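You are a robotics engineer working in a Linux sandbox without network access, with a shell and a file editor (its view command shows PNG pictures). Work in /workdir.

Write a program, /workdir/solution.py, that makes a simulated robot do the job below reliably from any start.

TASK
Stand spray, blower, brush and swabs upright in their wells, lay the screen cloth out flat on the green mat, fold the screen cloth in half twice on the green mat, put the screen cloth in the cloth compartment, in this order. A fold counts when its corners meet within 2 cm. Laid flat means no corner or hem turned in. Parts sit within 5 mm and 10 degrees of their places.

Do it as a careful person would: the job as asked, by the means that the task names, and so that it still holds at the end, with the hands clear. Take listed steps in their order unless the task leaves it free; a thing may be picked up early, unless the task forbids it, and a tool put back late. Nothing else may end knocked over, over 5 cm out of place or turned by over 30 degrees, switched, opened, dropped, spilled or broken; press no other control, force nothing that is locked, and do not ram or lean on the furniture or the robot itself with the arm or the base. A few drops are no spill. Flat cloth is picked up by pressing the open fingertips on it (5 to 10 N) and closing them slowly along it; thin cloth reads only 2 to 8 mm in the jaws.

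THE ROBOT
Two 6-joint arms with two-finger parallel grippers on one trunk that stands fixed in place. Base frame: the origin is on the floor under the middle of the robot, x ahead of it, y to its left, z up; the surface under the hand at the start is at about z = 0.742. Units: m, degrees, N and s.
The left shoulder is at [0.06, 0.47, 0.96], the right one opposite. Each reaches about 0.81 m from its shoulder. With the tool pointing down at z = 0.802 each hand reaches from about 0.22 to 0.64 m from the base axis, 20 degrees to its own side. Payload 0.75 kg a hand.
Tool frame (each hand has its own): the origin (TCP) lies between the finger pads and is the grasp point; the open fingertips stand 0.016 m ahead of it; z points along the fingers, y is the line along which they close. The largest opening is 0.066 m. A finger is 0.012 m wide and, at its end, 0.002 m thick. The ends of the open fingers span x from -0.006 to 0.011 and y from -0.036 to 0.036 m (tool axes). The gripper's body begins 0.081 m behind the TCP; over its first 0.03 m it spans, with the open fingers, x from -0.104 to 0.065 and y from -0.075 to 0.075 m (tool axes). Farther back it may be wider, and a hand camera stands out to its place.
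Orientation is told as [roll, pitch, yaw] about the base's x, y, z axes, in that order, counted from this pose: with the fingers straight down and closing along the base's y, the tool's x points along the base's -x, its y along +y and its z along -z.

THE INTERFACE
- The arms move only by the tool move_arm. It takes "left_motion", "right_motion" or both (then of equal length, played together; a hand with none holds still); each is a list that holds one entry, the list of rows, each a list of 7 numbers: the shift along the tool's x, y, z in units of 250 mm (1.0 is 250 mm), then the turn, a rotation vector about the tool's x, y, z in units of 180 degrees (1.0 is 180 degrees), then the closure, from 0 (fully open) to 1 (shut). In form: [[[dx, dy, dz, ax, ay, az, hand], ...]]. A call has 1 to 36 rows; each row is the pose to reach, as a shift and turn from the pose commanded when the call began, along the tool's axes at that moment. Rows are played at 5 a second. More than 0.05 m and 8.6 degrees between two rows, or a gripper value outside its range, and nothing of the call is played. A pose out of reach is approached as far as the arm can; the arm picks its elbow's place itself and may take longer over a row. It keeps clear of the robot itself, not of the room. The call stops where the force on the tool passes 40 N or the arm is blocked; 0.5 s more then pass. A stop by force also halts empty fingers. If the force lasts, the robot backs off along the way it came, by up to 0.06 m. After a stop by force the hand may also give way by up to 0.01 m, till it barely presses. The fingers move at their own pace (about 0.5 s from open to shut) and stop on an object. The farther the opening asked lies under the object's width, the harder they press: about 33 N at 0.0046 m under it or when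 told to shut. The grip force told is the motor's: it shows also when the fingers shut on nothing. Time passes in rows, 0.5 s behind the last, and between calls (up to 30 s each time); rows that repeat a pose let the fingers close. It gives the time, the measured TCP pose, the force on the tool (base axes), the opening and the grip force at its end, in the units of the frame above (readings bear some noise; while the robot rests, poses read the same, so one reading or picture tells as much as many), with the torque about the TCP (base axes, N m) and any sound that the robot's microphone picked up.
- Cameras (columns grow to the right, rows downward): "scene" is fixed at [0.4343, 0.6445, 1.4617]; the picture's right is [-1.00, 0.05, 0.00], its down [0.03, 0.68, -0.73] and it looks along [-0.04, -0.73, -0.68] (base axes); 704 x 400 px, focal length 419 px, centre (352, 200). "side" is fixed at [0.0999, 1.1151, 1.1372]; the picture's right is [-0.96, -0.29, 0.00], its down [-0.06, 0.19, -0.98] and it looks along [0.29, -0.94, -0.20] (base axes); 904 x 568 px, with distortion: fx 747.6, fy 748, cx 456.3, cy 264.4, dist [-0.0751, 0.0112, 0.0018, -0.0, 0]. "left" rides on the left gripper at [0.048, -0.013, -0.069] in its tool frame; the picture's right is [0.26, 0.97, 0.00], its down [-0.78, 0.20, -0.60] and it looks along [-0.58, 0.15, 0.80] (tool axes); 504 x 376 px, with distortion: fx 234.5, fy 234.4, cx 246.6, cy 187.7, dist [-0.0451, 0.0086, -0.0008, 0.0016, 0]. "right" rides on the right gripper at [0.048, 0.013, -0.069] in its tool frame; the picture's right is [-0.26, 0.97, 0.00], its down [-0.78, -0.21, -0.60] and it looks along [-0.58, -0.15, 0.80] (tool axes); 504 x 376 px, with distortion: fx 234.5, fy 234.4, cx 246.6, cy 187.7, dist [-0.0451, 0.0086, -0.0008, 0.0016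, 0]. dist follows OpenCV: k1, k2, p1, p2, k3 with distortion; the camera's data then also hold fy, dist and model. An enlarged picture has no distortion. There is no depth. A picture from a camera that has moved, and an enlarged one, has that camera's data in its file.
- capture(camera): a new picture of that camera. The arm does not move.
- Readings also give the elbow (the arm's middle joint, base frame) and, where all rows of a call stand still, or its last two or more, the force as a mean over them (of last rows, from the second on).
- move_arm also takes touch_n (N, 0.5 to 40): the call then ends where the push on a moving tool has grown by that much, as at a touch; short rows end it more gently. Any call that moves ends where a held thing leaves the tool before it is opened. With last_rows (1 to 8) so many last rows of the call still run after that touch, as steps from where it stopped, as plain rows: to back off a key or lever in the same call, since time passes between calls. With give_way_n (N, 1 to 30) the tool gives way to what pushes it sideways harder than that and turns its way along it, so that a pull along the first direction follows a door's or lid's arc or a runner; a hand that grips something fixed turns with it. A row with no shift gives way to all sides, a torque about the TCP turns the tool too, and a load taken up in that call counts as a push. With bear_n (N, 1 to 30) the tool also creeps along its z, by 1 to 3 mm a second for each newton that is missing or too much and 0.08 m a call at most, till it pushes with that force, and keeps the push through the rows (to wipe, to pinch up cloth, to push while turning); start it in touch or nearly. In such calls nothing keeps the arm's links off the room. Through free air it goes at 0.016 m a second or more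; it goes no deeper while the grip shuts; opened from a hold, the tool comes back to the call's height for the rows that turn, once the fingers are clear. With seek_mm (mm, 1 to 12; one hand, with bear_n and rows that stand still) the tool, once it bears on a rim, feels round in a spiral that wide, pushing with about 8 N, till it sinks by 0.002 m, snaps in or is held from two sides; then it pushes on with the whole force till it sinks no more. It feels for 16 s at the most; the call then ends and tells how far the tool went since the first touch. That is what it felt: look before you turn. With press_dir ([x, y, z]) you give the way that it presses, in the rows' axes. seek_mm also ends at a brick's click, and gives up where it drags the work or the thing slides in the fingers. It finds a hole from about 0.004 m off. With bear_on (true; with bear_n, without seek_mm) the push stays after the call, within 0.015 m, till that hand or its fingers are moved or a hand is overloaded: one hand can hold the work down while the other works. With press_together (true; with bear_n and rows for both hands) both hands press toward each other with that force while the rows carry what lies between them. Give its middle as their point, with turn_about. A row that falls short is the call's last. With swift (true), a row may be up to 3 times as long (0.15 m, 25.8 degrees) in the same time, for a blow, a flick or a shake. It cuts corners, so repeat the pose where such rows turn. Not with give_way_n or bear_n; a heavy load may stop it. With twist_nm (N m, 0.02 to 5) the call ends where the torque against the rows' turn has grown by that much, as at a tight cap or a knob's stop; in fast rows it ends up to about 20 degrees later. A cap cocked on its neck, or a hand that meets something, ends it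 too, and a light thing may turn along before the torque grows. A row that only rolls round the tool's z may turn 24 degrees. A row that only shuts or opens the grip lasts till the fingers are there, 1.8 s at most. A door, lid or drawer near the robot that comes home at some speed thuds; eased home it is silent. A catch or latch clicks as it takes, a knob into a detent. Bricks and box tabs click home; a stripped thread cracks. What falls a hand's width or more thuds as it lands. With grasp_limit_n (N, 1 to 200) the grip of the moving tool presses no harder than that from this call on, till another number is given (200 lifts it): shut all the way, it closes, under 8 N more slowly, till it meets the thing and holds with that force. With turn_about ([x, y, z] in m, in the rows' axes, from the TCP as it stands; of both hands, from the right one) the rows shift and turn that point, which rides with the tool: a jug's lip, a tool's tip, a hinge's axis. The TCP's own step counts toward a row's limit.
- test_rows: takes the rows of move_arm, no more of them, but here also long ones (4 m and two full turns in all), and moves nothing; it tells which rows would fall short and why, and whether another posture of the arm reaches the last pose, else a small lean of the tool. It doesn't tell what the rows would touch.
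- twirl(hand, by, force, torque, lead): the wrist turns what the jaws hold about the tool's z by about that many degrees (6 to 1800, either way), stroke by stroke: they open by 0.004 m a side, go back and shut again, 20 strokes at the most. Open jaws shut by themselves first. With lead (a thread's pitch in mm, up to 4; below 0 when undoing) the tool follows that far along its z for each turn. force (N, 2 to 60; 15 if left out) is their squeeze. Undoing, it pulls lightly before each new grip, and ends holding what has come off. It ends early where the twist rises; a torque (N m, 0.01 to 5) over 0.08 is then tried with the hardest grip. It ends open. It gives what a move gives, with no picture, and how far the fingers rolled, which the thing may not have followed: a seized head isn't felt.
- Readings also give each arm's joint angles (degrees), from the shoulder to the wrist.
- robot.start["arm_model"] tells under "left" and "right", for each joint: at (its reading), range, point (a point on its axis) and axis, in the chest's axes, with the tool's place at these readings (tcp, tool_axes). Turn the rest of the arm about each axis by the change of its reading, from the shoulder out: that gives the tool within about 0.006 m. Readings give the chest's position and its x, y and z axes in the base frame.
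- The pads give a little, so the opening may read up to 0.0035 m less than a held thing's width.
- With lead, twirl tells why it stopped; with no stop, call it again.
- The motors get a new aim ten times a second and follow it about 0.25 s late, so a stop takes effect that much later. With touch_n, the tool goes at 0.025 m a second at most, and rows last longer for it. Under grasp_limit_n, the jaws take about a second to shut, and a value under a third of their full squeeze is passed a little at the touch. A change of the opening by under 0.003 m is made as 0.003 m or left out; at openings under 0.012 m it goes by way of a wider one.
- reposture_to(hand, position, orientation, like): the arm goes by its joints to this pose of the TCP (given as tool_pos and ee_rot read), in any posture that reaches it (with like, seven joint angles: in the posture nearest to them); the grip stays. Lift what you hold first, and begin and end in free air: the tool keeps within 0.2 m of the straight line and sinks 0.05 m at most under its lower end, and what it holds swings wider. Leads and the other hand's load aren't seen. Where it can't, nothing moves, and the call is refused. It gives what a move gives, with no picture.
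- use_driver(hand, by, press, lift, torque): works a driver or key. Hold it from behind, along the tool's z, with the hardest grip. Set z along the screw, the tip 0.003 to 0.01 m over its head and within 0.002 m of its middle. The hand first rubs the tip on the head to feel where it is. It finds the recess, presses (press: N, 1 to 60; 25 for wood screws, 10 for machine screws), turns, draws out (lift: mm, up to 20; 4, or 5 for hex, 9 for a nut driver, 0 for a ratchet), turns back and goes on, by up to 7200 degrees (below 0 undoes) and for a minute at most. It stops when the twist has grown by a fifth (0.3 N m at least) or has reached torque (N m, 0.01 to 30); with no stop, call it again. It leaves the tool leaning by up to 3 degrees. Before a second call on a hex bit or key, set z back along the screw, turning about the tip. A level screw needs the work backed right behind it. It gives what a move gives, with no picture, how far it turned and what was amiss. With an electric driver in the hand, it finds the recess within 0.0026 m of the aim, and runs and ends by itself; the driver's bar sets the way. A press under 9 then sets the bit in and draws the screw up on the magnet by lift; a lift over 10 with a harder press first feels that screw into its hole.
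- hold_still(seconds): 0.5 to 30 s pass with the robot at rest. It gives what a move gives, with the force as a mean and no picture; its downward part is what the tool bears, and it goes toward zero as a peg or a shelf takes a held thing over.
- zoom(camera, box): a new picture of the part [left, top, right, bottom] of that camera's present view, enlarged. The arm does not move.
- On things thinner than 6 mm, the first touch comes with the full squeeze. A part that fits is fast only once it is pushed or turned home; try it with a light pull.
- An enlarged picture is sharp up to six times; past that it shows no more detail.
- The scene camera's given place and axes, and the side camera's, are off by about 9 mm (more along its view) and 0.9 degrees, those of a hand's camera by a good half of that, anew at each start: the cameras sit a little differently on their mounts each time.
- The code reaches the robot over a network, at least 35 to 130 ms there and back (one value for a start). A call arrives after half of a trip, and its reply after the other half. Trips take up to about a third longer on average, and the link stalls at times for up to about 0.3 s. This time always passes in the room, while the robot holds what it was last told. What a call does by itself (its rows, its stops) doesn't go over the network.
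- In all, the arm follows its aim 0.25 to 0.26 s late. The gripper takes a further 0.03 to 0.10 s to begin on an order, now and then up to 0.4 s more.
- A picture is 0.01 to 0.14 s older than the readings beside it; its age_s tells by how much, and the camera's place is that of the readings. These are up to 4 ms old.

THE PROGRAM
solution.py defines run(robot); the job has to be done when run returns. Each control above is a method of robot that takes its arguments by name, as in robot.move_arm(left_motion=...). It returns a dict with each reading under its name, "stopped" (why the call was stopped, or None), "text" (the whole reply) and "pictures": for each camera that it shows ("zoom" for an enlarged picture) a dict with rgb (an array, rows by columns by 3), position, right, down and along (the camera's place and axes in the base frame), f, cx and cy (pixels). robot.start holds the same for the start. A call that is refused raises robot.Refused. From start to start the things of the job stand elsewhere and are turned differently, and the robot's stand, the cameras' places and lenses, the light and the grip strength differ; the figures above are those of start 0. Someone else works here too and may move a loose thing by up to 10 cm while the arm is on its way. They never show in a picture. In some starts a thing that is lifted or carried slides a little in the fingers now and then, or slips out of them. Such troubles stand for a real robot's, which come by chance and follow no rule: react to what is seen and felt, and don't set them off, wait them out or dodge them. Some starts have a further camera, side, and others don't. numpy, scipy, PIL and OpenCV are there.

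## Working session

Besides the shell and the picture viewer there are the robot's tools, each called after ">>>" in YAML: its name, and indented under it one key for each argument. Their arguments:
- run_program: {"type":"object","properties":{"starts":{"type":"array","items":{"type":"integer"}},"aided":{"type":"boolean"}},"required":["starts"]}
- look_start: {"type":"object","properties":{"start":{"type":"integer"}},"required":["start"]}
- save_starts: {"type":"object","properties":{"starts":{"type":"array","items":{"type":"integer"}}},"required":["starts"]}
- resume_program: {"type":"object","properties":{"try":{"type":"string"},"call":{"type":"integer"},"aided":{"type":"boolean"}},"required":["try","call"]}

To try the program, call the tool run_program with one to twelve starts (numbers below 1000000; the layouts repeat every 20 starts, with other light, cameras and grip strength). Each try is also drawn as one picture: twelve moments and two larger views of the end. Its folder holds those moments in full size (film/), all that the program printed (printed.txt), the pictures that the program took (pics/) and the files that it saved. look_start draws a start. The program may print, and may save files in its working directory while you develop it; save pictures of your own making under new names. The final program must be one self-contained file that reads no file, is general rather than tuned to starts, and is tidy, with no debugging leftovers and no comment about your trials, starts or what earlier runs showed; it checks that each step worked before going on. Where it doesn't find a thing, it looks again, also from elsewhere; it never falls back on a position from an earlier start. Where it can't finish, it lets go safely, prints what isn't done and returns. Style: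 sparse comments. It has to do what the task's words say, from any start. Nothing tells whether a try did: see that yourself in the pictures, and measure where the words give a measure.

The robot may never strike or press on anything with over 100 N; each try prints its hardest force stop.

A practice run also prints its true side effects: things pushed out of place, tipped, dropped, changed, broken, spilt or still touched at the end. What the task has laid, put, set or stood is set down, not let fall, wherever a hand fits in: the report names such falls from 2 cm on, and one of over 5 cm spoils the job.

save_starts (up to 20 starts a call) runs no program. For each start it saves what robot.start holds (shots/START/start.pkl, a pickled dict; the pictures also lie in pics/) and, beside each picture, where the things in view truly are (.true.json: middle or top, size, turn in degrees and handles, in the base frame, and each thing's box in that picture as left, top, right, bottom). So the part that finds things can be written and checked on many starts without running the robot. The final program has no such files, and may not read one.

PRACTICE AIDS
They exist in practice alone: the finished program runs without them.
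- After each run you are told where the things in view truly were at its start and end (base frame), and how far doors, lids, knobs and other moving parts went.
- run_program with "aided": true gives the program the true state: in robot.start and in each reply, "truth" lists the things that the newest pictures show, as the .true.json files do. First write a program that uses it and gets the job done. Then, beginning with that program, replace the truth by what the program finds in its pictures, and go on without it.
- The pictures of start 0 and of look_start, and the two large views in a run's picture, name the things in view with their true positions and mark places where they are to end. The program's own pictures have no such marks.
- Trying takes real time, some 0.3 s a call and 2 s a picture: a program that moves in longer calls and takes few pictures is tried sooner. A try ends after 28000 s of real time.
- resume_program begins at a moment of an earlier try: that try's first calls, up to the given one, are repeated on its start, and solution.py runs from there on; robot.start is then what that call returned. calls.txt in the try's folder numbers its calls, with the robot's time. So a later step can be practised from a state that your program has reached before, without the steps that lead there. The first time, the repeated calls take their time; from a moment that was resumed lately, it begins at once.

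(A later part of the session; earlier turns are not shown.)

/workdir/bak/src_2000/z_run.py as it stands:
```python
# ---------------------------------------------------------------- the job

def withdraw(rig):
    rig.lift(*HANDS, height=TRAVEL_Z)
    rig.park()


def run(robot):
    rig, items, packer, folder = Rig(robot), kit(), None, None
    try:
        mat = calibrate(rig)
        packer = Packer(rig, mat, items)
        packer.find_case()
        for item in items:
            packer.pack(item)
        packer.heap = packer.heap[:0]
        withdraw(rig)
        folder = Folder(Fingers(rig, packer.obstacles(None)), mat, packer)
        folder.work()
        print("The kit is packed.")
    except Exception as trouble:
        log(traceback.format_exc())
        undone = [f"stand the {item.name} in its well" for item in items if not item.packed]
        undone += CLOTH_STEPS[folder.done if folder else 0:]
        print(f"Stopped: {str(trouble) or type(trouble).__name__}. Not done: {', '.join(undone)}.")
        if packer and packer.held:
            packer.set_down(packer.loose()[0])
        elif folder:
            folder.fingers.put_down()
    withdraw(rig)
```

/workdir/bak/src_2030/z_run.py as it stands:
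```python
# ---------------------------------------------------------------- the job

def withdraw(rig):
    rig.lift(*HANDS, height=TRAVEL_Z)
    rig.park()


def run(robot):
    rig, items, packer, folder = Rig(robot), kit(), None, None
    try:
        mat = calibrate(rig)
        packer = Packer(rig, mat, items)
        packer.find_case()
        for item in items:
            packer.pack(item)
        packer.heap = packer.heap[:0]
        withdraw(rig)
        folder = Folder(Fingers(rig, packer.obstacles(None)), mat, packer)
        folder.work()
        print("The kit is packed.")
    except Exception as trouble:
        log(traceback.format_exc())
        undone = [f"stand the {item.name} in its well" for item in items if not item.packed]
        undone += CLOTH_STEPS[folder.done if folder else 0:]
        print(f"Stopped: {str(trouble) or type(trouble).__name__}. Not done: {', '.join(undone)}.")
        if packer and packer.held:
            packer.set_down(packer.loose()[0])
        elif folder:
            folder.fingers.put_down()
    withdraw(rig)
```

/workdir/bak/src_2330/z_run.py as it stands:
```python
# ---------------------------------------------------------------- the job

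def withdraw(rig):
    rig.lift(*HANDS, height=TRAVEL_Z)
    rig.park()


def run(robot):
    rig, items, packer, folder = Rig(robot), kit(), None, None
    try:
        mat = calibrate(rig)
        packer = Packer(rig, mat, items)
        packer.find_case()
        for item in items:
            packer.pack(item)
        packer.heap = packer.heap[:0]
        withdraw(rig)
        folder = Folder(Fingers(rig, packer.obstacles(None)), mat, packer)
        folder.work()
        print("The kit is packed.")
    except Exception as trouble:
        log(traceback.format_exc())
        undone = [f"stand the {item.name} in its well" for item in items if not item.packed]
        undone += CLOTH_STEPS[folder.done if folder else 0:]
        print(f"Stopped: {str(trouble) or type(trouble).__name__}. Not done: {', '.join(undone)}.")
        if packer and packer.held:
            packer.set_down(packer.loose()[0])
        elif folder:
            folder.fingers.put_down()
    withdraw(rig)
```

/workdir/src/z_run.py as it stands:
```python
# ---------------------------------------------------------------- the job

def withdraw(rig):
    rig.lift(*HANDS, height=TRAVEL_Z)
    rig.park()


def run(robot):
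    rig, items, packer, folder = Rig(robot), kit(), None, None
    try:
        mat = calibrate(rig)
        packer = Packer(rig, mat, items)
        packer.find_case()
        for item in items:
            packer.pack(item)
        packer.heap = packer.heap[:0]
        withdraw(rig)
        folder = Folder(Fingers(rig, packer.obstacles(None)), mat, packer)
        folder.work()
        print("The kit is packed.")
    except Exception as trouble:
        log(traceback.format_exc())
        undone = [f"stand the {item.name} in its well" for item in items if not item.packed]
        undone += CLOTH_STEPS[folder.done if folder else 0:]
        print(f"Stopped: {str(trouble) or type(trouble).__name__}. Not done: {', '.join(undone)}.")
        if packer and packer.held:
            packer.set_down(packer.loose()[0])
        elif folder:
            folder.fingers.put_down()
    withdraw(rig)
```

```bash
cd /workdir; cat src/h_spread.py src/e_sheet.py
```

```text
# ---------------------------------------------------------------- spreading the cloth

# The fingertips' x from the mat's middle and their height as the cloth hangs and as it is laid.
# It touches down on a shallow slope, so that its lower end trails and is not folded under.
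AWAY = [(-0.1, 0.3), (-0.2, 0.262), (-0.06, 0.185), (0.085, 0.05), (0.115, 0.012)]
HOME = [(0.07, 0.285), (0.16, 0.25), (0.075, 0.203), (-0.06, 0.07)]
HOME_END = -0.1


def spans_hem(*holds):
    """Whether two holds are corners that lie a whole hem apart."""
    return all(isinstance(hold, Vertex) for hold in holds) and -0.02 < norm(holds[0].point - holds[1].point) - CLOTH < 0.016


class Lay:
    """The way of both hands as they hang the cloth up between them and lay it on the mat."""

    def __init__(self, mat, steps, y=0.022):
        self.frame, self.steps = Rectangle(mat.point([0, y]), mat.yaw, mat.size), steps
        self.way = unit(self.frame.axes[0] * (steps[-1][0] - steps[1][0]))

    def points(self, side, span):
        return [at(self.frame.point([x, SIGN[side] * span / 2]), MAT_Z + height) for x, height in self.steps]

    def poses(self, arm, yaw, span):
        """The poses of one hand, with the yaw nearest to this one that it can have in them all."""
        for change in sorted(range(-180, 180, 15), key=abs):
            poses = [arm.reach(point, yaw + change, ahead=TIP) for point in self.points(arm.side, span)]
            if all(poses):
                return poses
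        raise Lost


class Spreader:
    """Works the cloth out of its heap until it lies flat on the mat."""

    def __init__(self, fingers, mat):
        self.fingers, self.rig, self.mat = fingers, fingers.rig, mat
        self.around, self.trail, self.just_set, self.lays = mat.point([-0.1, 0.22]), None, False, 0
        self.away, self.home = Lay(mat, AWAY, -mat.centre[1]), Lay(mat, HOME)

    def look(self):
        sheet = see_cloth(self.rig, self.around, [side for side in HANDS if side not in self.fingers.holding()])
        self.around = sheet.centre
        note("look", self.rig, sheet)
        return sheet

    def hanging(self, side):
        """How far the cloth hangs down from this hand, as the other hand sees it from low down."""
        rig, tip, watcher = self.rig, self.fingers.tip(side), self.rig.arms[other_than(side)]
        out = watcher.outward(tip)
        rig.move(speed=0.22, **{watcher.side: (at(watcher.shoulder[:2] + 0.32 * towards(out), 0.86), facing(out, 28))})
        view, (aside, drop) = rig.look(watcher.side), np.mgrid[-0.08:0.08:0.003, 0.1:0.38:0.003]
        points = tip + aside[..., None] * at(towards(out + 90), 0) - drop[..., None] * UP
        parts = blobs(sample(yellowness(view), view.project(points), 0) > 0.5, 30)
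        length = drop[parts[0]].max() + 0.005 if parts else 0.2
        log("hanging", round(length, 3), "true", round(tip[2] - true_corners(rig)[:, 2].min(), 3))
        return np.clip(length, 0.2, 0.365)

    def track(self, side, length=0.37):
        """The fingertips' places as one hand hangs the cloth up and draws it out."""
        top, end = np.array([0.45, -0.13 * SIGN[side]]), np.array([0.33, 0.305 * SIGN[side]])
        steps = (0, 0.41), (0, min(0.41, length + 0.012)), (0.33, length - 0.06), (0.93, 0.035), (1, 0.016)
        return [at(top + (end - top) * part, MAT_Z + height) for part, height in steps]

    def draw_out(self, sheet, corner):
        """Hangs the cloth up by a corner, or else by its middle, and draws it out. Gives whether it could."""
        if corner:
            spots, inward = corner.spots(), corner.inward
        else:
            depth = cv2.distanceTransform(sheet.mask.astype(np.uint8), cv2.DIST_L2, 3)
            middle = sheet.grid.xy[np.unravel_index(depth.argmax(), depth.shape)]
            spots, inward = [(0, middle, way) for way in towards(np.arange(0, 180, 30)).T], None
        spot, choices = spots[0][1], []
        for side in HANDS:
            track = self.track(side)
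            turn = 0 if inward is None else wrap(bearing(track[0] - track[-1]) - bearing(inward))
            keys = [(at(spot, 0.9), 0), (at((spot + track[0][:2]) / 2, 1.1), turn / 2)] + [(key, turn) for key in track]
            choices += [(side, grip, keys) for grip in self.fingers.grips(side, spots, keys)]
        if not choices:
            return False
        fingers, (side, grip, keys) = self.fingers, min(choices, key=lambda choice: choice[1].cost)
        self.lays = 0
        self.rig.park(other_than(side))
        fingers.pinch(sheet if corner else None, {side: grip}, height=0.002 if corner else 0.012)
        yaw = self.rig.arms[side].yaw(grip.pose)
        route, yaw = [fingers.pose(side, key, yaw + turn) for key, turn in keys[:3]], yaw + keys[-1][1]
        for _ in range(2):
            self.around, self.trail = self.mat.point([-0.05, 0.12]), None
            fingers.carry(0.19, **{side: route})
            length = self.hanging(side)
            track = self.track(side, length)
            fingers.carry(0.17, **{side: [fingers.pose(side, key, yaw) for key in track[1:]]})
            self.trail = unit((track[0] - track[-1])[:2])
            self.around = track[-1][:2] + 0.6 * length * self.trail
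            if length < 1.12 * CLOTH or self.widen(side):
                break
            self.rig.park(other_than(side))
            route = [fingers.pose(side, key, yaw) for key in (at(self.around, 1.1), track[0])]
        return True

    def swing(self, poses, turn, lay):
        """The routes that lift both hands from these poses, take them round by the turn and on through the lay."""
        half, routes = (tip_of(poses["left"]) - tip_of(poses["right"])) / 2, {}
        for side, arm in self.rig.arms.items():
            lifted = arm.above(poses[side], 0.06)
            rest = lay.poses(arm, arm.yaw(lifted) + turn, 2 * norm(half))
            position, axes = arm.line(lifted, rest[0], 2)[0]
            bulge = SIGN[side] * (1 - np.cos(np.radians(turn / 2))) * yawed(turn / 2) @ half
            routes[side] = [lifted, arm.reach(position + bulge, arm.yaw((position, axes))) or (position, axes)] + rest
        return routes

    def pair_up(self, options, turn, lay):
        """The best grips with which the arms stay apart, or None. A hand without options keeps its hold."""
        arms = self.rig.arms
        for pair in sorted(itertools.product(*options.values()), key=lambda pair: sum(grip.cost for grip in pair))[:10]:
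            grips = dict(zip(options, pair))
            poses = {side: grips[side].pose if side in grips else arm.goal for side, arm in arms.items()}
            with contextlib.suppress(Lost):
                routes = {side: [arms[side].above(poses[side], 0.12 * (side in grips)), poses[side]] + route
                          for side, route in self.swing(poses, turn, lay).items()}
                if self.rig.gaps(self.rig.paths(routes, 0.4)).min() > 0.006:
                    return grips
        return None

    def plan_lay(self, left, right, lay, held=None):
        """The cost, the grips and the turn that bring two holds on the cloth side by side; or None."""
        line = left.point - right.point
        turn, options = wrap(lay.frame.yaw + 90 - bearing(line)), {}
        for side, spots in ("left", left.spots(-line)), ("right", right.spots(line)):
            if side != held:
                keys = [(point, turn) for point in lay.points(side, norm(line) - INSET)]
                options[side] = line[1] > -0.05 and self.fingers.grips(side, spots, keys)
                if not options[side]:
                    return None
        grips = self.pair_up(options, turn, lay)
        return grips and (abs(turn) / 60 + sum(grip.cost for grip in grips.values()), grips, turn)

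    def hang_and_lay(self, turn, lay):
        """Hangs what both hands hold up between them at the first step, pulls it taut and carries it through the others."""
        fingers, arms = self.fingers, self.rig.arms
        self.around, self.trail = lay.frame.point([-0.02, 0]), None
        span = norm(fingers.tip("left") - fingers.tip("right"))
        routes = self.swing({side: arm.goal for side, arm in arms.items()}, turn, lay)
        fingers.carry(0.17, **{side: route[:3] for side, route in routes.items()})
        for _ in range(2):
            self.rig.press("right", 2, rows=15, way=-at(lay.frame.axes[1], 0))
            span, before = norm(fingers.tip("left") - fingers.tip("right")) - 0.002, span
            if span < before + 0.035:
                break
        log("span", span, [arm.gap for arm in arms.values()])
        note("hung", self.rig)
        routes = {side: lay.poses(arms[side], arms[side].yaw(route[-1]), span) for side, route in routes.items()}
        fingers.carry(0.17, **{side: route[1:2] for side, route in routes.items()})
        fingers.carry(0.14, **{side: route[2:] for side, route in routes.items()})
        self.trail = -lay.way

    def set_flat(self):
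        """Ends a lay towards the robot: the hem is set down pointing ahead, and the pleats are pulled open."""
        frame, way, routes = self.home.frame, self.home.way, {}
        for side, arm in self.rig.arms.items():
            spot = frame.point([HOME_END, frame.local(tip_of(arm.goal))[1]])
            axes = facing(frame.yaw + 90 + 180 * round((arm.yaw(arm.goal) - frame.yaw - 90) / 180))
            for pitch in range(30, -1, -3):
                routes[side] = [pitched(tipped(at(spot - way * back, MAT_Z + height), axes), way, degrees)
                                for back, height, degrees in ((0, 0.037, pitch), (0.02, 0.009, pitch), (0.02, 0.006, -4))]
                if all(map(arm.can, routes[side])):
                    break
            else:
                raise Lost
        self.fingers.carry(0.07, **routes)
        self.fingers.rub({side: 0.065 * way + 0.009 * SIGN[side] * frame.axes[1] for side in HANDS},
                         np.minimum(np.arange(1, 11) / 5, 1) * PINCH, 4)
        self.just_set = True

    def pull_straight(self, sheet):
        """Slides the far corners out until the sides have their full length. Gives whether they were slack."""
        axes, poses, shifts = self.home.frame.axes, {}, {}
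        near, far = ({side: sheet.nearest(sheet.centre + 0.2 * (way * axes[0] + SIGN[side] * axes[1])) for side in HANDS}
                     for way in (-1, 1))
        hem = near["left"].point - near["right"].point
        ahead = -left_of(unit(hem))
        slack = {side: near[side].point + (CLOTH + 2 * HALO) * ahead - far[side].point for side in HANDS}
        log("slack", norm(hem), slack)
        if abs(norm(hem) - CLOTH) > 0.02 or not 0.012 < max(map(norm, slack.values())) < 0.1:
            return False
        for side, arm in self.rig.arms.items():
            spot, shifts[side] = far[side].tip + 0.035 * unit(sheet.centre - far[side].tip), slack[side] + 0.012 * ahead
            end = arm.level(at(spot + shifts[side], CLOTH_Z), arm.outward(spot))
            if end is None:
                return False
            poses[side] = tipped(at(spot, CLOTH_Z), end[1])
        self.fingers.approach(None, poses, 0.015, 0.002)
        self.fingers.rub(shifts, [0.015] * 10, 3)
        return True

    def lag(self, sheet, point):
        """How far a point lies from the end that hung lowest. That end is a true corner, and not a fold."""
        return np.inf if self.trail is None else (sheet.outline @ self.trail).max() - point @ self.trail

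    def lay_by_best(self, sheet, pairs, held=None):
        """Lays the cloth by the best of these pairs of holds, given as (cost, left one, right one)."""
        def plans():
            for cost, left, right in sorted(pairs, key=lambda pair: pair[0])[:60]:
                last = spans_hem(left, right) and (sheet.centre - right.point) @ left_of(left.point - right.point) < 0
                lay = self.home if last else self.away
                plan = self.plan_lay(left, right, lay, held)
                if plan:
                    log("  plan", round(cost + plan[0], 2), round(cost, 2), [(type(h).__name__, h.point, round(float(h.flaw), 2)) for h in (left, right)], "turn", round(plan[2]), last)
                    yield cost + plan[0], *plan[1:], lay

        plan = min(itertools.islice(plans(), 6), key=lambda plan: plan[0], default=None)
        if plan is None:
            return False
        _, grips, turn, lay = plan
        self.fingers.pinch(sheet, grips)
        self.hang_and_lay(turn, lay)
        self.lays = self.lays + 1 if lay is self.away and not held else 0
        if lay is self.home:
            self.set_flat()
        return True

    def lay_by_hem(self, sheet, least=0.53):
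        """Lays the cloth by two holds that seem to lie on one hem, if there are such and it is spread at least so far."""
        spread, pairs = sheet.area / CLOTH ** 2, []
        for left, right in itertools.permutations(sheet.holds() if spread > least else (), 2):
            line, ends = left.point - right.point, [hold for hold in (left, right) if isinstance(hold, Vertex)]
            if not (spans_hem(left, right) if len(ends) == 2 else 0.17 < norm(line) < CLOTH - 0.03 and self.lays < 3):
                continue
            trailing = any(self.lag(sheet, hold.point) < 0.065 for hold in (ends if spread > 0.68 else (left, right)))
            if trailing or spread > 0.76:
                sag = sheet.gap_to(np.linspace(left.point, right.point, 12)[2:-2]).max()
                if sag < 0.03:
                    cost = 2 * (left.flaw + right.flaw) + sag / 0.012 + abs(CLOTH - norm(line)) / 0.04 - trailing
                    pairs.append((cost, left, right))
        return self.lay_by_best(sheet, pairs)

    def widen(self, held):
        """With a corner in hand, lays the cloth by a hem near the opposite corner, which bares a whole hem."""
        sheet, anchor = self.look(), Hold(self.fingers.tip(held)[:2])
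        reach = norm(sheet.outline - anchor.point)
        log("widen", held, reach.max())
        pairs = []
        for hold in sheet.holds(0.015) if reach.max() > 1.06 * CLOTH else ():
            way = hold.point - sheet.outline[reach.argmax()]
            if abs(norm(way) - 0.095) < 0.035 and isinstance(hold, Hold):
                cost = abs(norm(way) - 0.09) / 0.02 + 2 * hold.flaw - norm(hold.point - anchor.point) / 0.03
                pairs.append((cost, *(anchor, hold)[::SIGN[held]]))
        if not self.lay_by_best(sheet, pairs, held):
            return False
        self.fingers.release(*HANDS)
        self.lay_by_hem(self.look(), 0.42)
        return True

    def step(self, sheet):
        """One move that brings the cloth nearer to lying flat. After misses it tries other holds."""
        misses, just_set, self.just_set = self.fingers.misses, self.just_set, False
        if just_set and sheet.area > 0.76 * CLOTH ** 2 and self.pull_straight(sheet):
            return
        if misses < 2 and self.lay_by_hem(sheet):
            return
        if self.trail is None:
            corners = [(v.flaw - 4 * norm(v.point - sheet.centre), v) for v in sheet.vertices if v.flaw < CLEAN]
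        else:
            corners = [(v.flaw + self.lag(sheet, v.tip) / 0.025, v) for v in sheet.vertices if self.lag(sheet, v.tip) < 0.06]
        corners = [v for _, v in sorted(corners, key=lambda corner: corner[0])][max(0, misses - 1):]
        log("draw", self.trail, misses, [(v.point, round(v.flaw, 2)) for v in corners])
        any(self.draw_out(sheet, corner) for corner in corners + [None])
# ---------------------------------------------------------------- seeing the cloth

CLOTH = 0.294
CLOTH_Z = MAT_Z + 0.001
# How far outside the hem its outline is seen.
HALO = 0.0025
CLEAN = 1.0
# A pinch leaves a crease that would turn a corner up, so it is made this far along a hem, and just inside it.
DEEP = 0.0445
INSET = 0.0175


def yellowness(view):
    """Above 0.5 on the cloth, in its shadows and its sheen too."""
    _, red, blue = view.colours(0.6)
    hue, logs = (red > -0.05) & (red < 0.6), view.logs(0.6)
    chroma, sure = np.exp(logs[0]) - np.exp(logs[2]), hue & (red - blue > 1.0)
    level = np.median(chroma[sure]) if sure.sum() > 50 else np.inf
    return hue * np.maximum((red - blue) / 2.0, 1.2 * chroma / level).clip(0, 1)


class Hold:
    """A place on the cloth's outline, with the way into the cloth."""

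    def __init__(self, point, inward=None, flaw=0.0):
        self.point, self.inward, self.flaw = point, inward, flaw

    def spots(self, toward=None):
        return [] if self.inward is None else [(0.0, self.point + 0.007 * self.inward, self.inward)]


class Vertex:
    """A convex bend of the cloth's outline, with the two edges that leave it."""

    def __init__(self, outline, index):
        self.tip = outline[index]
        self.edges, anchors, runs = [], [], []
        for way in (-1, 1):
            points = outline[(index + way * np.arange(4, len(outline) // 2)) % len(outline)]
            middle = points[:16].mean(0)
            along = np.linalg.svd(points[:16] - middle)[2][0]
            along *= np.sign(along @ (middle - self.tip))
            reach = (points - self.tip) @ along
            astray = abs((points - middle) @ left_of(along)) > 0.004 + 0.1 * reach
            self.edges.append(along)
            anchors.append(middle)
            runs.append(reach[np.argmax(np.r_[astray[1:], True])])
        self.inward = unit(sum(self.edges))
        self.angle = np.degrees(np.arccos(np.clip(self.edges[0] @ self.edges[1], -1, 1)))
        normals = left_of(np.array(self.edges))
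        self.normals = normals * np.sign(normals @ self.inward)[:, None]
        self.point = self.tip
        if 50 < self.angle < 130:
            self.point = np.linalg.solve(self.normals, (self.normals * anchors).sum(1))
        self.blunt = norm(self.point - self.tip)
        self.flaw = abs(self.angle - 90) / 25 + self.blunt / 0.025 + max(0.0, 1 - min(runs) / 0.09)

    def spots(self, toward=None):
        """Places to pinch, as (cost, middle, way of closing); the best closes across the way to the other hand."""
        return [(0.0 if toward is None else 4 * abs(edge @ unit(toward)), self.point + DEEP * edge + INSET * normal, edge)
                for edge, normal in zip(self.edges, self.normals)]


class Sheet:
    """The cloth's outline on the table."""

    def __init__(self, grid, mask, z):
        cells = max(cv2.findContours(mask.astype(np.uint8), cv2.RETR_EXTERNAL, cv2.CHAIN_APPROX_NONE)[0], key=len)
        rough = gaussian_filter(grid.points(cells[:, 0]), (1.2, 0), mode="wrap")
        rough = np.vstack([rough, rough[:1]])
        length = np.r_[0, np.cumsum(norm(np.diff(rough, axis=0)))]
        outline = np.stack([np.interp(np.arange(0, length[-1], 0.002), length, c) for c in rough.T], -1)
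        area = (left_of(outline) * np.roll(outline, -1, 0)).sum() / 2
        self.grid, self.mask, self.z = grid, mask, z
        self.outline, self.area = outline[::1 if area > 0 else -1], abs(area)
        self.centre = grid.xy[mask].mean(0)
        self.box = Rectangle.around(self.outline)
        before = self.outline - np.roll(self.outline, 10, 0)
        after = np.roll(before, -10, 0)
        bend = np.degrees(np.arctan2((left_of(before) * after).sum(1), (before * after).sum(1)))
        self.bend, self.normals = bend, left_of(unit(np.roll(self.outline, -4, 0) - np.roll(self.outline, 4, 0)))
        peaks = (bend > 28) & (bend == np.max([np.roll(bend, k) for k in range(-10, 11)], 0))
        self.vertices = [Vertex(self.outline, k) for k in np.flatnonzero(peaks)]

    def nearest(self, point):
        return min(self.vertices, key=lambda v: norm(v.point - point))

    def holds(self, clear=0.045):
        """The clean corners, and places on smooth stretches of the outline."""
        smooth = (abs(self.bend) < 20) & self.covers(self.outline + 0.032 * self.normals)
        for vertex in self.vertices:
            smooth &= norm(self.outline - vertex.tip) > (clear if vertex.angle < 130 else 0.7 * clear)
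        return [v for v in self.vertices if v.flaw < CLEAN] + [
            Hold(self.outline[k], self.normals[k], CLEAN + abs(self.bend[k]) / 40) for k in np.flatnonzero(smooth)[::5]]

    def covers(self, points):
        return sample(np.float32(self.mask), self.grid.cells(points), 0) > 0.5

    def shift_in(self, view, spot, reach):
        """How far the outline near a spot lies from where it was, by a closer view."""
        near = (norm(self.outline - spot) < 0.07) & view.shows(np.c_[self.outline, np.full(len(self.outline), self.z)])
        tries = np.mgrid[-reach:reach + 1e-4:0.001, -reach:reach + 1e-4:0.001].reshape(2, -1).T
        yellow = cv2.GaussianBlur(np.float32(yellowness(view) > 0.5), (0, 0), 1.5)
        inner, outer = (self.outline[near] + tries[:, None] + step * self.normals[near] for step in (0.0025, -0.0025))
        inner, outer = (sample(yellow, view.project(np.dstack([xy, np.full(xy.shape[:2], self.z)])), 0) for xy in (inner, outer))
        rating = (inner - outer).sum(1) / (near.sum() + 3) - 0.12 * norm(tries) / reach
        log("shift", tries[rating.argmax()], round(rating.max(), 2), near.sum())
        if rating.max() < 0.22:
            raise Lost
        return tries[rating.argmax()]

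    def gap_to(self, points):
        return norm(np.asarray(points)[..., None, :] - self.outline).min(-1)

    def corners(self):
        """Where straight lines through its sides meet, as [near, far][right, left]; or None."""
        local, half, lines = self.box.local(self.outline), self.box.size / 2, []
        for axis, sign in itertools.product((0, 1), (-1, 1)):
            side = local[(sign * local[:, axis] > half[axis] - 0.03) & (abs(local[:, 1 - axis]) < half[1 - axis] - 0.032)]
            if len(side) < 20:
                return None
            slope, offset = np.polyfit(side[:, 1 - axis], side[:, axis], 1)
            lines.append(np.r_[np.roll([1, -slope], axis), offset])
        return self.box.point([[np.linalg.solve([a[:2], b[:2]], [a[2], b[2]]) for b in lines[2:]] for a in lines[:2]])

    def misfit(self, depth, width):
        """How far it is from a full rectangle of this size along x and y: by its sides' lengths, and by their bends."""
        corners = self.corners()
        if corners is None:
            return np.inf, np.inf
        ring = corners.reshape(4, 2)[[0, 2, 3, 1]]
        lengths = norm(np.roll(ring, -1, 0) - ring) - 2 * HALO - (depth, width, depth, width)
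        rim = np.linspace(ring, np.roll(ring, -1, 0), 100).reshape(-1, 2)
        gaps = norm(rim[:, None] - self.outline)
        return abs(lengths).max(), max(gaps.min(0).max(), gaps.min(1).max())


def sheet_in(views, z):
    """The cloth where all hand cameras that see a place show it, or None. The scene camera fills in the rest."""
    grid = Raster((0.12, -0.75), (0.85, 0.55), 0.0015)
    points = np.dstack([grid.xy, np.full(grid.shape, z)])[::3, ::3]
    yellow = np.array([grid.warp(view, yellowness(view), z) > 0.5 for view in views])
    shown = np.array([cv2.resize(view.shows(points).astype(np.uint8), grid.shape[::-1]) > 0 for view in views[:-1]])
    mask = np.where(shown.any(0), (yellow[:-1] | ~shown).all(0), yellow.any(0))
    parts = blobs(morph(mask, cv2.MORPH_CLOSE, 5), 1000)
    return Sheet(grid, parts[0], z) if parts else None


def see_cloth(rig, around, sides=HANDS, distance=0.48, z=CLOTH_Z):
    """Looks at the cloth with these hands, and again from elsewhere if it is not where it was thought."""
    for elsewhere in ((0.38, 0.15), (0.45, -0.15), (0.42, -0.4), (0.55, 0.2), (0.42, 0.0)):
        rig.lift(*sides, height=0.9)
        rig.move(speed=0.22, closures=dict.fromkeys(sides, 0.0),
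                 **{side: rig.vantage(side, at(around, z), distance) for side in sides})
        region = at(around, z) + 0.25 * np.array(list(itertools.product((-1, 1), (-1, 1), (0,))))
        views = [rig.look(side) for side in sides] + [rig.look_at("scene", region, 1.0)]
        sheet = sheet_in(views, z)
        if sheet and norm(sheet.centre - around) < 0.13:
            sheet.views = views
            return sheet
        around = sheet.centre if sheet else np.array(elsewhere)
    raise GiveUp("the cloth was not found")
```

```bash
cd /workdir; head -c 5000 runs/120_start119/log.txt; ls runs/120_start119 | head -50; cat dev/build.py dev/devtools.py
```

```text
CHECKPOINT cal call 49 time 73.2
case [ 0.414 -0.457] -0.27617180971044064 0.7674087017054126 0.7890662
find spray [(0.43, array([0.5  , 0.191, 0.735]), array([0., 0., 1.])), (0.43, array([0.498, 0.193, 0.737]), array([0., 0., 1.])), (0.43, array([0.513, 0.232, 0.755]), array([-0.186, -0.982,  0.005])), (0.43, array([0.491, 0.232, 0.758]), array([ 0.196, -0.98 , -0.03 ])), (0.4, array([0.525, 0.232, 0.753]), array([-0.338, -0.939,  0.057])), (0.38, array([0.472, 0.223, 0.755]), array([ 0.513, -0.858,  0.021]))]
find blower [(0.91, array([0.645, 0.247, 0.742]), array([0., 0., 1.])), (0.91, array([0.645, 0.247, 0.741]), array([0., 0., 1.]))]
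find brush [(0.5, array([0.508, 0.181, 0.739]), array([0., 0., 1.])), (0.52, array([0.441, 0.133, 0.74 ]), array([0., 0., 1.])), (0.55, array([0.431, 0.167, 0.749]), array([-0.058, -0.998,  0.009])), (0.46, array([0.427, 0.183, 0.753]), array([ 0.231, -0.973, -0.012])), (0.55, array([0.431, 0.166, 0.75 ]), array([-0.063, -0.998,  0.003])), (0.42, array([0.499, 0.211, 0.75 ]), array([ 0.337, -0.942, -0.003]))]
find swabs [(0.65, array([0.655, 0.355, 0.744]), array([0., 0., 1.])), (0.65, array([0.655, 0.355, 0.744]), array([0., 0., 1.]))]
find spray [(0.51, array([0.503, 0.185, 0.739]), array([0., 0., 1.])), (0.48, array([0.496, 0.194, 0.74 ]), array([0., 0., 1.])), (0.46, array([0.463, 0.195, 0.755]), array([ 0.926, -0.379, -0.002])), (0.45, array([0.473, 0.216, 0.759]), array([ 0.695, -0.718, -0.032])), (0.46, array([0.538, 0.159, 0.76 ]), array([-0.81 ,  0.587,  0.004])), (0.44, array([0.487, 0.229, 0.759]), array([ 0.381, -0.925, -0.015]))]
find blower [(0.95, array([0.643, 0.248, 0.743]), array([0., 0., 1.])), (0.95, array([0.643, 0.248, 0.742]), array([0., 0., 1.]))]
find brush [(0.65, array([0.428, 0.164, 0.74 ]), array([0., 0., 1.])), (0.42, array([0.508, 0.18 , 0.739]), array([0., 0., 1.])), (0.82, array([0.432, 0.17 , 0.749]), array([-0.09 , -0.995,  0.048])), (0.85, array([0.432, 0.177, 0.753]), array([-0.074, -0.996, -0.058])), (0.61, array([0.428, 0.104, 0.752]), array([ 0.043,  0.999, -0.012])), (0.66, array([0.427, 0.105, 0.745]), array([0.081, 0.992, 0.098]))]
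find swabs [(0.68, array([0.654, 0.355, 0.744]), array([0., 0., 1.])), (0.69, array([0.652, 0.355, 0.746]), array([0., 0., 1.]))]
find spray [(0.65, array([0.499, 0.198, 0.74 ]), array([0., 0., 1.])), (0.35, array([0.495, 0.504, 0.74 ]), array([0., 0., 1.])), (0.58, array([0.49 , 0.233, 0.757]), array([ 0.193, -0.981, -0.009])), (0.58, array([0.504, 0.232, 0.758]), array([-0.016, -1.   , -0.022])), (0.58, array([0.504, 0.15 , 0.754]), array([-0.043,  0.999,  0.026])), (0.46, array([0.538, 0.204, 0.757]), array([-0.866, -0.501,  0.003]))]
find spray [(0.64, array([0.499, 0.201, 0.741]), array([0., 0., 1.])), (0.3, array([0.501, 0.523, 0.74 ]), array([0., 0., 1.])), (0.61, array([0.492, 0.236, 0.756]), array([ 0.175, -0.985, -0.009])), (0.59, array([0.504, 0.151, 0.755]), array([-0.052,  0.999,  0.017])), (0.62, array([0.5  , 0.238, 0.756]), array([ 0.047, -0.999,  0.01 ])), (0.47, array([0.538, 0.205, 0.757]), array([-0.847, -0.532, -0.001]))]
find spray [(0.63, array([0.492, 0.208, 0.748]), array([0., 0., 1.])), (0.35, array([0.494, 0.505, 0.741]), array([0., 0., 1.])), (0.55, array([0.505, 0.238, 0.756]), array([-0.027, -1.   , -0.012])), (0.53, array([0.488, 0.234, 0.758]), array([ 0.226, -0.974, -0.006])), (0.54, array([0.505, 0.148, 0.752]), array([-0.05 ,  0.998,  0.024])), (0.45, array([0.524, 0.221, 0.754]), array([-0.482, -0.876, -0.011]))]
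find blower [(0.91, array([0.645, 0.246, 0.741]), array([0., 0., 1.])), (0.91, array([0.645, 0.246, 0.741]), array([0., 0., 1.]))]
find brush [(0.64, array([0.429, 0.165, 0.74 ]), array([0., 0., 1.])), (0.34, array([0.495, 0.524, 0.739]), array([0., 0., 1.])), (0.83, array([0.433, 0.17 , 0.746]), array([-0.105, -0.99 ,  0.089])), (0.82, array([0.433, 0.176, 0.753]), array([-0.102, -0.994, -0.039])), (0.69, array([0.427, 0.108, 0.749]), array([0.092, 0.996, 0.005])), (0.69, array([0.427, 0.108, 0.75 ]), array([0.083, 0.997, 0.007]))]
find swabs [(0.66, array([0.656, 0.354, 0.743]), array([0., 0., 1.])), (0.66, array([0.656, 0.354, 0.743]), array([0., 0., 1.]))]
find spray [(0.64, array([0.499, 0.199, 0.74 ]), array([0., 0., 1.])), (0.35, array([0.494, 0.505, 0.74 ]), array([0., 0., 1.])), (0.61, array([0.492, 0.233, 0.754]), array([ 0.183, -0.983,  0.032])), (0.58, array([0.504, 0.15 , 0.754]), array([-0.035,  0.999,  0.029])), (0.59, array([0.504, 0.232, 0.758]), array([-0.009, -1.   , -0.021])), (0.46, array([0.538, 0.204, 0.757]), array([-0.861, -0.509, -0.   ]))]
plan spray (np.float64(0.025166942298988762), 'left', np.float64(0.054000000000000006)) [0.499 0.198 0.806] 26.0 [array([0.499, 0.198, 0.846]), array([ 0.416, -0.062,  0.848]), array([ 0.416, -0.062,  0.82 ])]
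n01_hover spray c 71 t 159.5 w 323 foot [513.3 178.4 740.7] axis [0. 0.] r 0.8  true [0.516, 0.181, 0.799] 0 gap [0.066, 0.066]
LOST spray ['  File "solution.py", line 1548, in bring', '   cal.ckpt
calls.txt
film
film.png
log.txt
n01_hover_spray.png
n02_hover_spray.png
n03_hover_spray.png
n04_hover_spray.png
n05_hover_spray.png
n06_hover_spray.png
n07_hover_spray.png
n08_hover_spray.png
n09_hover_spray.png
n10_hover_spray.png
n11_hover_spray.png
n12_hover_spray.png
pics
printed.txt
solution.py
"""build.py: final; build.py dev: the same with logging; build.py lib; build.py dev/xN.py"""
import sys,glob,re,ast
parts=sorted(glob.glob('/workdir/src/[a-y]_*.py'))
mode=sys.argv[1] if len(sys.argv)>1 else 'final'
lib='\n\n'.join(open(p).read() for p in parts)
open('/workdir/dev/lib.py','w').write(lib+'\nlog=print\ndef note(*a,**k): pass\n')
run=open('/workdir/src/z_run.py').read()
pre=open('/workdir/dev/devtools.py').read()+'\n\n'+open('/workdir/dev/xlib.py').read()+'\n\n'
if mode=='final':
    out='\n'.join(l for l in (lib+'\n\n'+run).split('\n') if not re.match(r'\s*(log\(|note\(|\w+\.views = )',l)); ast.parse(out)
elif mode=='dev':
    run=run.replace('Rig(robot)','Rig(Spy(robot))').replace('        packer = Packer(','        checkpoint("cal", rig, mat=mat)\n        packer = Packer(')
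    run=run.replace('        folder = Folder(','        checkpoint("items", rig, mat=mat, case=packer.case)\n        folder = Folder(')
    out=lib+'\n\n'+pre+open('/workdir/dev/vary.py').read()+'\n\n'+run
elif mode!='lib': out=lib+'\n\n'+pre+run.split('def run(')[0]+open(mode).read()
if mode!='lib': open('/workdir/solution.py','w').write(out)
import pickle, time, os, traceback
np.set_printoptions(linewidth=200, suppress=True, precision=3)
class Spy:
    """dev wrapper: counts calls, keeps truth"""
    def __init__(s, robot, n0=0):
        s._r = robot; s.start = robot.start; s.Refused = robot.Refused; s.n = n0; s.truth = {}; s.time = 0
        s._note(robot.start)
    def _note(s, r):
        for t in r.get('truth') or []: s.truth[t['name']] = t
        s.time = r.get('time_s', s.time)
    def __getattr__(s, name):
        if name.startswith('_'): raise AttributeError(name)
        f = getattr(s._r, name)
        def g(**k):
            s.n += 1
            r = f(**k); s._note(r)
            if r.get('stopped'): log('   [%d] %s stopped: %s' % (s.n, name, r['stopped']))
            odd = [l for l in r['text'].split('\n') if not l.startswith(('left_', 'right_', 'left joints', 'right joints', 'chest', 'time', 'taken', 'stopped')) and 'times;' not in l and 'so far' not in l and 'truth' not in l]
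            if odd and name != 'test_rows': log('   [%d] %s note: %s' % (s.n, name, ' | '.join(odd)[:300]))
            return r
        return g
def checkpoint(name, rig, **things):
    spy = rig.robot; rig.robot = None
    pickle.dump(dict(rig=rig.__dict__ | dict(arms={k: a.__dict__ for k, a in rig.arms.items()}), n=spy.n, start=spy.start,
                     things={k: (type(v).__name__, v.__dict__) for k, v in things.items()}), open(name + '.ckpt', 'wb'))
    rig.robot = spy
    log('CHECKPOINT', name, 'call', spy.n, 'time', spy.time)
def restore(path, robot):
    D = pickle.load(open(path, 'rb'))
    def make(cls, d):
        o = object.__new__(cls); o.__dict__.update(d); return o
    rig = make(Rig, D['rig']); rig.arms = {k: make(Arm, a) for k, a in rig.arms.items()}
    rig.robot = Spy(robot, D['n']); rig.robot.start = D['start']
    return rig, {k: make(globals()[c], d) for k, (c, d) in D['things'].items()}
def save(name, rgb): cv2.imwrite(name, np.ascontiguousarray(rgb[..., ::-1]))

import builtins
T0=time.time()
def log(*a):
    with open('log.txt','a') as f: builtins.print(*a,file=f)
print=log
NOTE=[0]
TN=dict(spray='spray bottle',blower='air blower',brush='dust brush',swabs='swab tube')
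def note_item(tag,rig,item,place=None,view=None,rating=None,case=None,well=None):
    t=rig.robot.truth.get(TN[item.name],{}); foot,axis=place or (item.foot,item.axis)
    if view is not None:
        im=cv2.resize(np.ascontiguousarray(view.rgb),None,fx=2,fy=2,interpolation=cv2.INTER_CUBIC)
        pts=foot+item.edges(foot,axis,view)[0]@upright_to(axis).T
        if case is not None:
            loc,_=case.rims([item],False); pts=np.r_[pts,np.c_[case.point(loc[:,:2]),np.full(len(loc),case.z)]]
        for q in view.project(pts)*2+.5: cv2.circle(im,tuple(np.int32(q.clip(-1e4,1e4)*16).tolist()),12,(255,255,0),-1,cv2.LINE_AA,4)
        save(tag+'_'+item.name+'.png',im)
    log(tag,item.name,'c',rig.robot.n,'t',rig.robot.time,'w',round(time.time()-T0),'foot',(foot*1000).round(1),'axis',axis[:2].round(3),'r',None if rating is None else np.round(rating,2),
        '' if well is None else 'off well %s'%((foot-well)*1000).round(1),'true',t.get('centre'),t.get('tilt'),'gap',[a.gap for a in rig.arms.values()])
def note(name,rig,sheet=None,pts=None,**k):
    """dev: picture and truth of this moment"""
    NOTE[0]+=1; tag='n%02d_%s'%(NOTE[0],name)
    if 'item' in k: return note_item(tag,rig,**k)
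    if sheet is None:
        if pts is None: pts=np.array([[x,y,z] for x in (.25,.62) for y in (-.3,.12) for z in (.74,1.05 if name=='hung' else .8)])
        save(tag+'.png',rig.look_at('scene',pts,1.0).rgb)
    t=rig.robot.truth.get('screen cloth',{})
    if sheet is not None:
        g=Raster((.2,-.57),(.7,.35),.001); c=sheet.centre
        g=Raster(c-[.22,.26],c+[.22,.26],.001)
        pts=np.dstack([g.xy,np.full(g.shape,CLOTH_Z)])
        im=g.warp(sheet.views[-1],sheet.views[-1].rgb,CLOTH_Z)*.6
        for v in sheet.views[-2::-1]:
            m=v.shows(pts[::4,::4]); m=cv2.resize(m.astype(np.uint8),g.shape[::-1])>0; im[m]=g.warp(v,v.rgb,CLOTH_Z)[m]
        im=np.ascontiguousarray(im.clip(0,255).astype(np.uint8)); P=lambda p:tuple(int(round(a)) for a in g.cells(p))
        cv2.polylines(im,[g.cells(sheet.outline).round().astype(np.int32)],True,(255,255,255),1)
        for v in sheet.vertices:
            cv2.circle(im,P(v.point),4,(0,255,255),1); cv2.putText(im,'%.1f'%v.flaw,P(v.point+v.inward*.03),0,.5,(0,0,255),2)
        for k,q in enumerate(t.get('own_corners',[])): cv2.circle(im,P(q),3,(255,0,0),-1)
        cv2.putText(im,tag,(3,15),0,.5,(255,255,255),1)
        save(tag+'.png',im); pickle.dump(([v.__dict__ for v in sheet.views],t),open(tag+'.pkl','wb'))
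    log(tag,'c',rig.robot.n,'t',rig.robot.time,'w',round(time.time()-T0),t.get('own_corners'),t.get('lies_open'),quality(t),[a.gap for a in rig.arms.values()],
        '' if sheet is None else ('area %.3f'%(sheet.area/CLOTH**2),sheet.box.size.round(3).tolist()))
def which_start():
    return int(os.getcwd().split('start')[-1].split('_')[0])
def adopt(robot, ckpt, n0=0):
    """resume anywhere: calibration from a checkpoint, state from robot.start"""
    rig, things = restore(ckpt, robot); rig.robot.n = n0
    rig.take(robot.start)
    for a in rig.arms.values():
        a.wanted = a.joints.copy(); a.goal = a.pose; a.aim = a.forward(a.servo_aim(a.joints, 0))[:2]; a.aim_known = False
        a.closure = 1.0 if a.gap < .012 else float(np.clip(1 - a.gap / JAW, 0, 1))
    return rig, things
def closeup(rig, name, p, side, dist=.17, r=.05):
    rig.lift(side); rig.move(speed=.22, closures={side: 0.0}, **{side: rig.vantage(side, np.array(p, float), dist)})
    save(name + '.png', rig.look_at(side, np.array(p) + r * np.array(list(itertools.product((-1, 1), (-1, 1), (0,)))), 1.0).rgb)
def true_corners(rig): return np.array(rig.robot.truth['screen cloth']['own_corners'])
def quality(t):
    if 'own_corners' not in t: return ''
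    c=np.array(t['own_corners']); o=t['lies_open']; r=lambda a:np.round(np.array(a)*1000).astype(int).tolist()
    if o>.85:
        best=None
        for m in (1,-1):
            q=np.array([[-1,-1],[1,-1],[1,1],[-1,1]])*.147*[1,m]; u,_,v=np.linalg.svd((c[:,:2]-c[:,:2].mean(0)).T@q); e=c[:,:2]-c[:,:2].mean(0)-q@(u@v).T
        return 'FLAT sides %s z %s top %s'%(r(norm(c-np.roll(c,1,0))-.294),r(c[:,2]-.742),r(t['top_z']-.742))
    if .42<o<.62:
        d=sorted((norm(c[i]-c[j]),i,j) for i in range(4) for j in range(i))[:2]
        if d[1][0]<.05: return 'STRIP '+' '.join('%s=%d'%(r((c[i]-c[j])*np.sign(c[i,2]-c[j,2]+1e-6)),l*1000) for l,i,j in d)
    if o<.36 and norm(c[:,None]-c).max()<.07: return 'PACKET max %d %s top %s'%(norm(c[:,None]-c).max()*1000,r(c-at(c.mean(0),.742)),r(t['top_z']-.742))
    return ''
class _Suppress:
    def __init__(s, *k): s.k = k
    def __enter__(s): pass
    def __exit__(s, t, v, tb):
        if t is None or not issubclass(t, s.k): return False
        fr = traceback.extract_tb(tb)
        if fr[0].name == 'work': log('LOST', ['File line %d, in %s' % (f.lineno, f.name) for f in fr][-3:])
        return True
class contextlib: suppress = _Suppress
```

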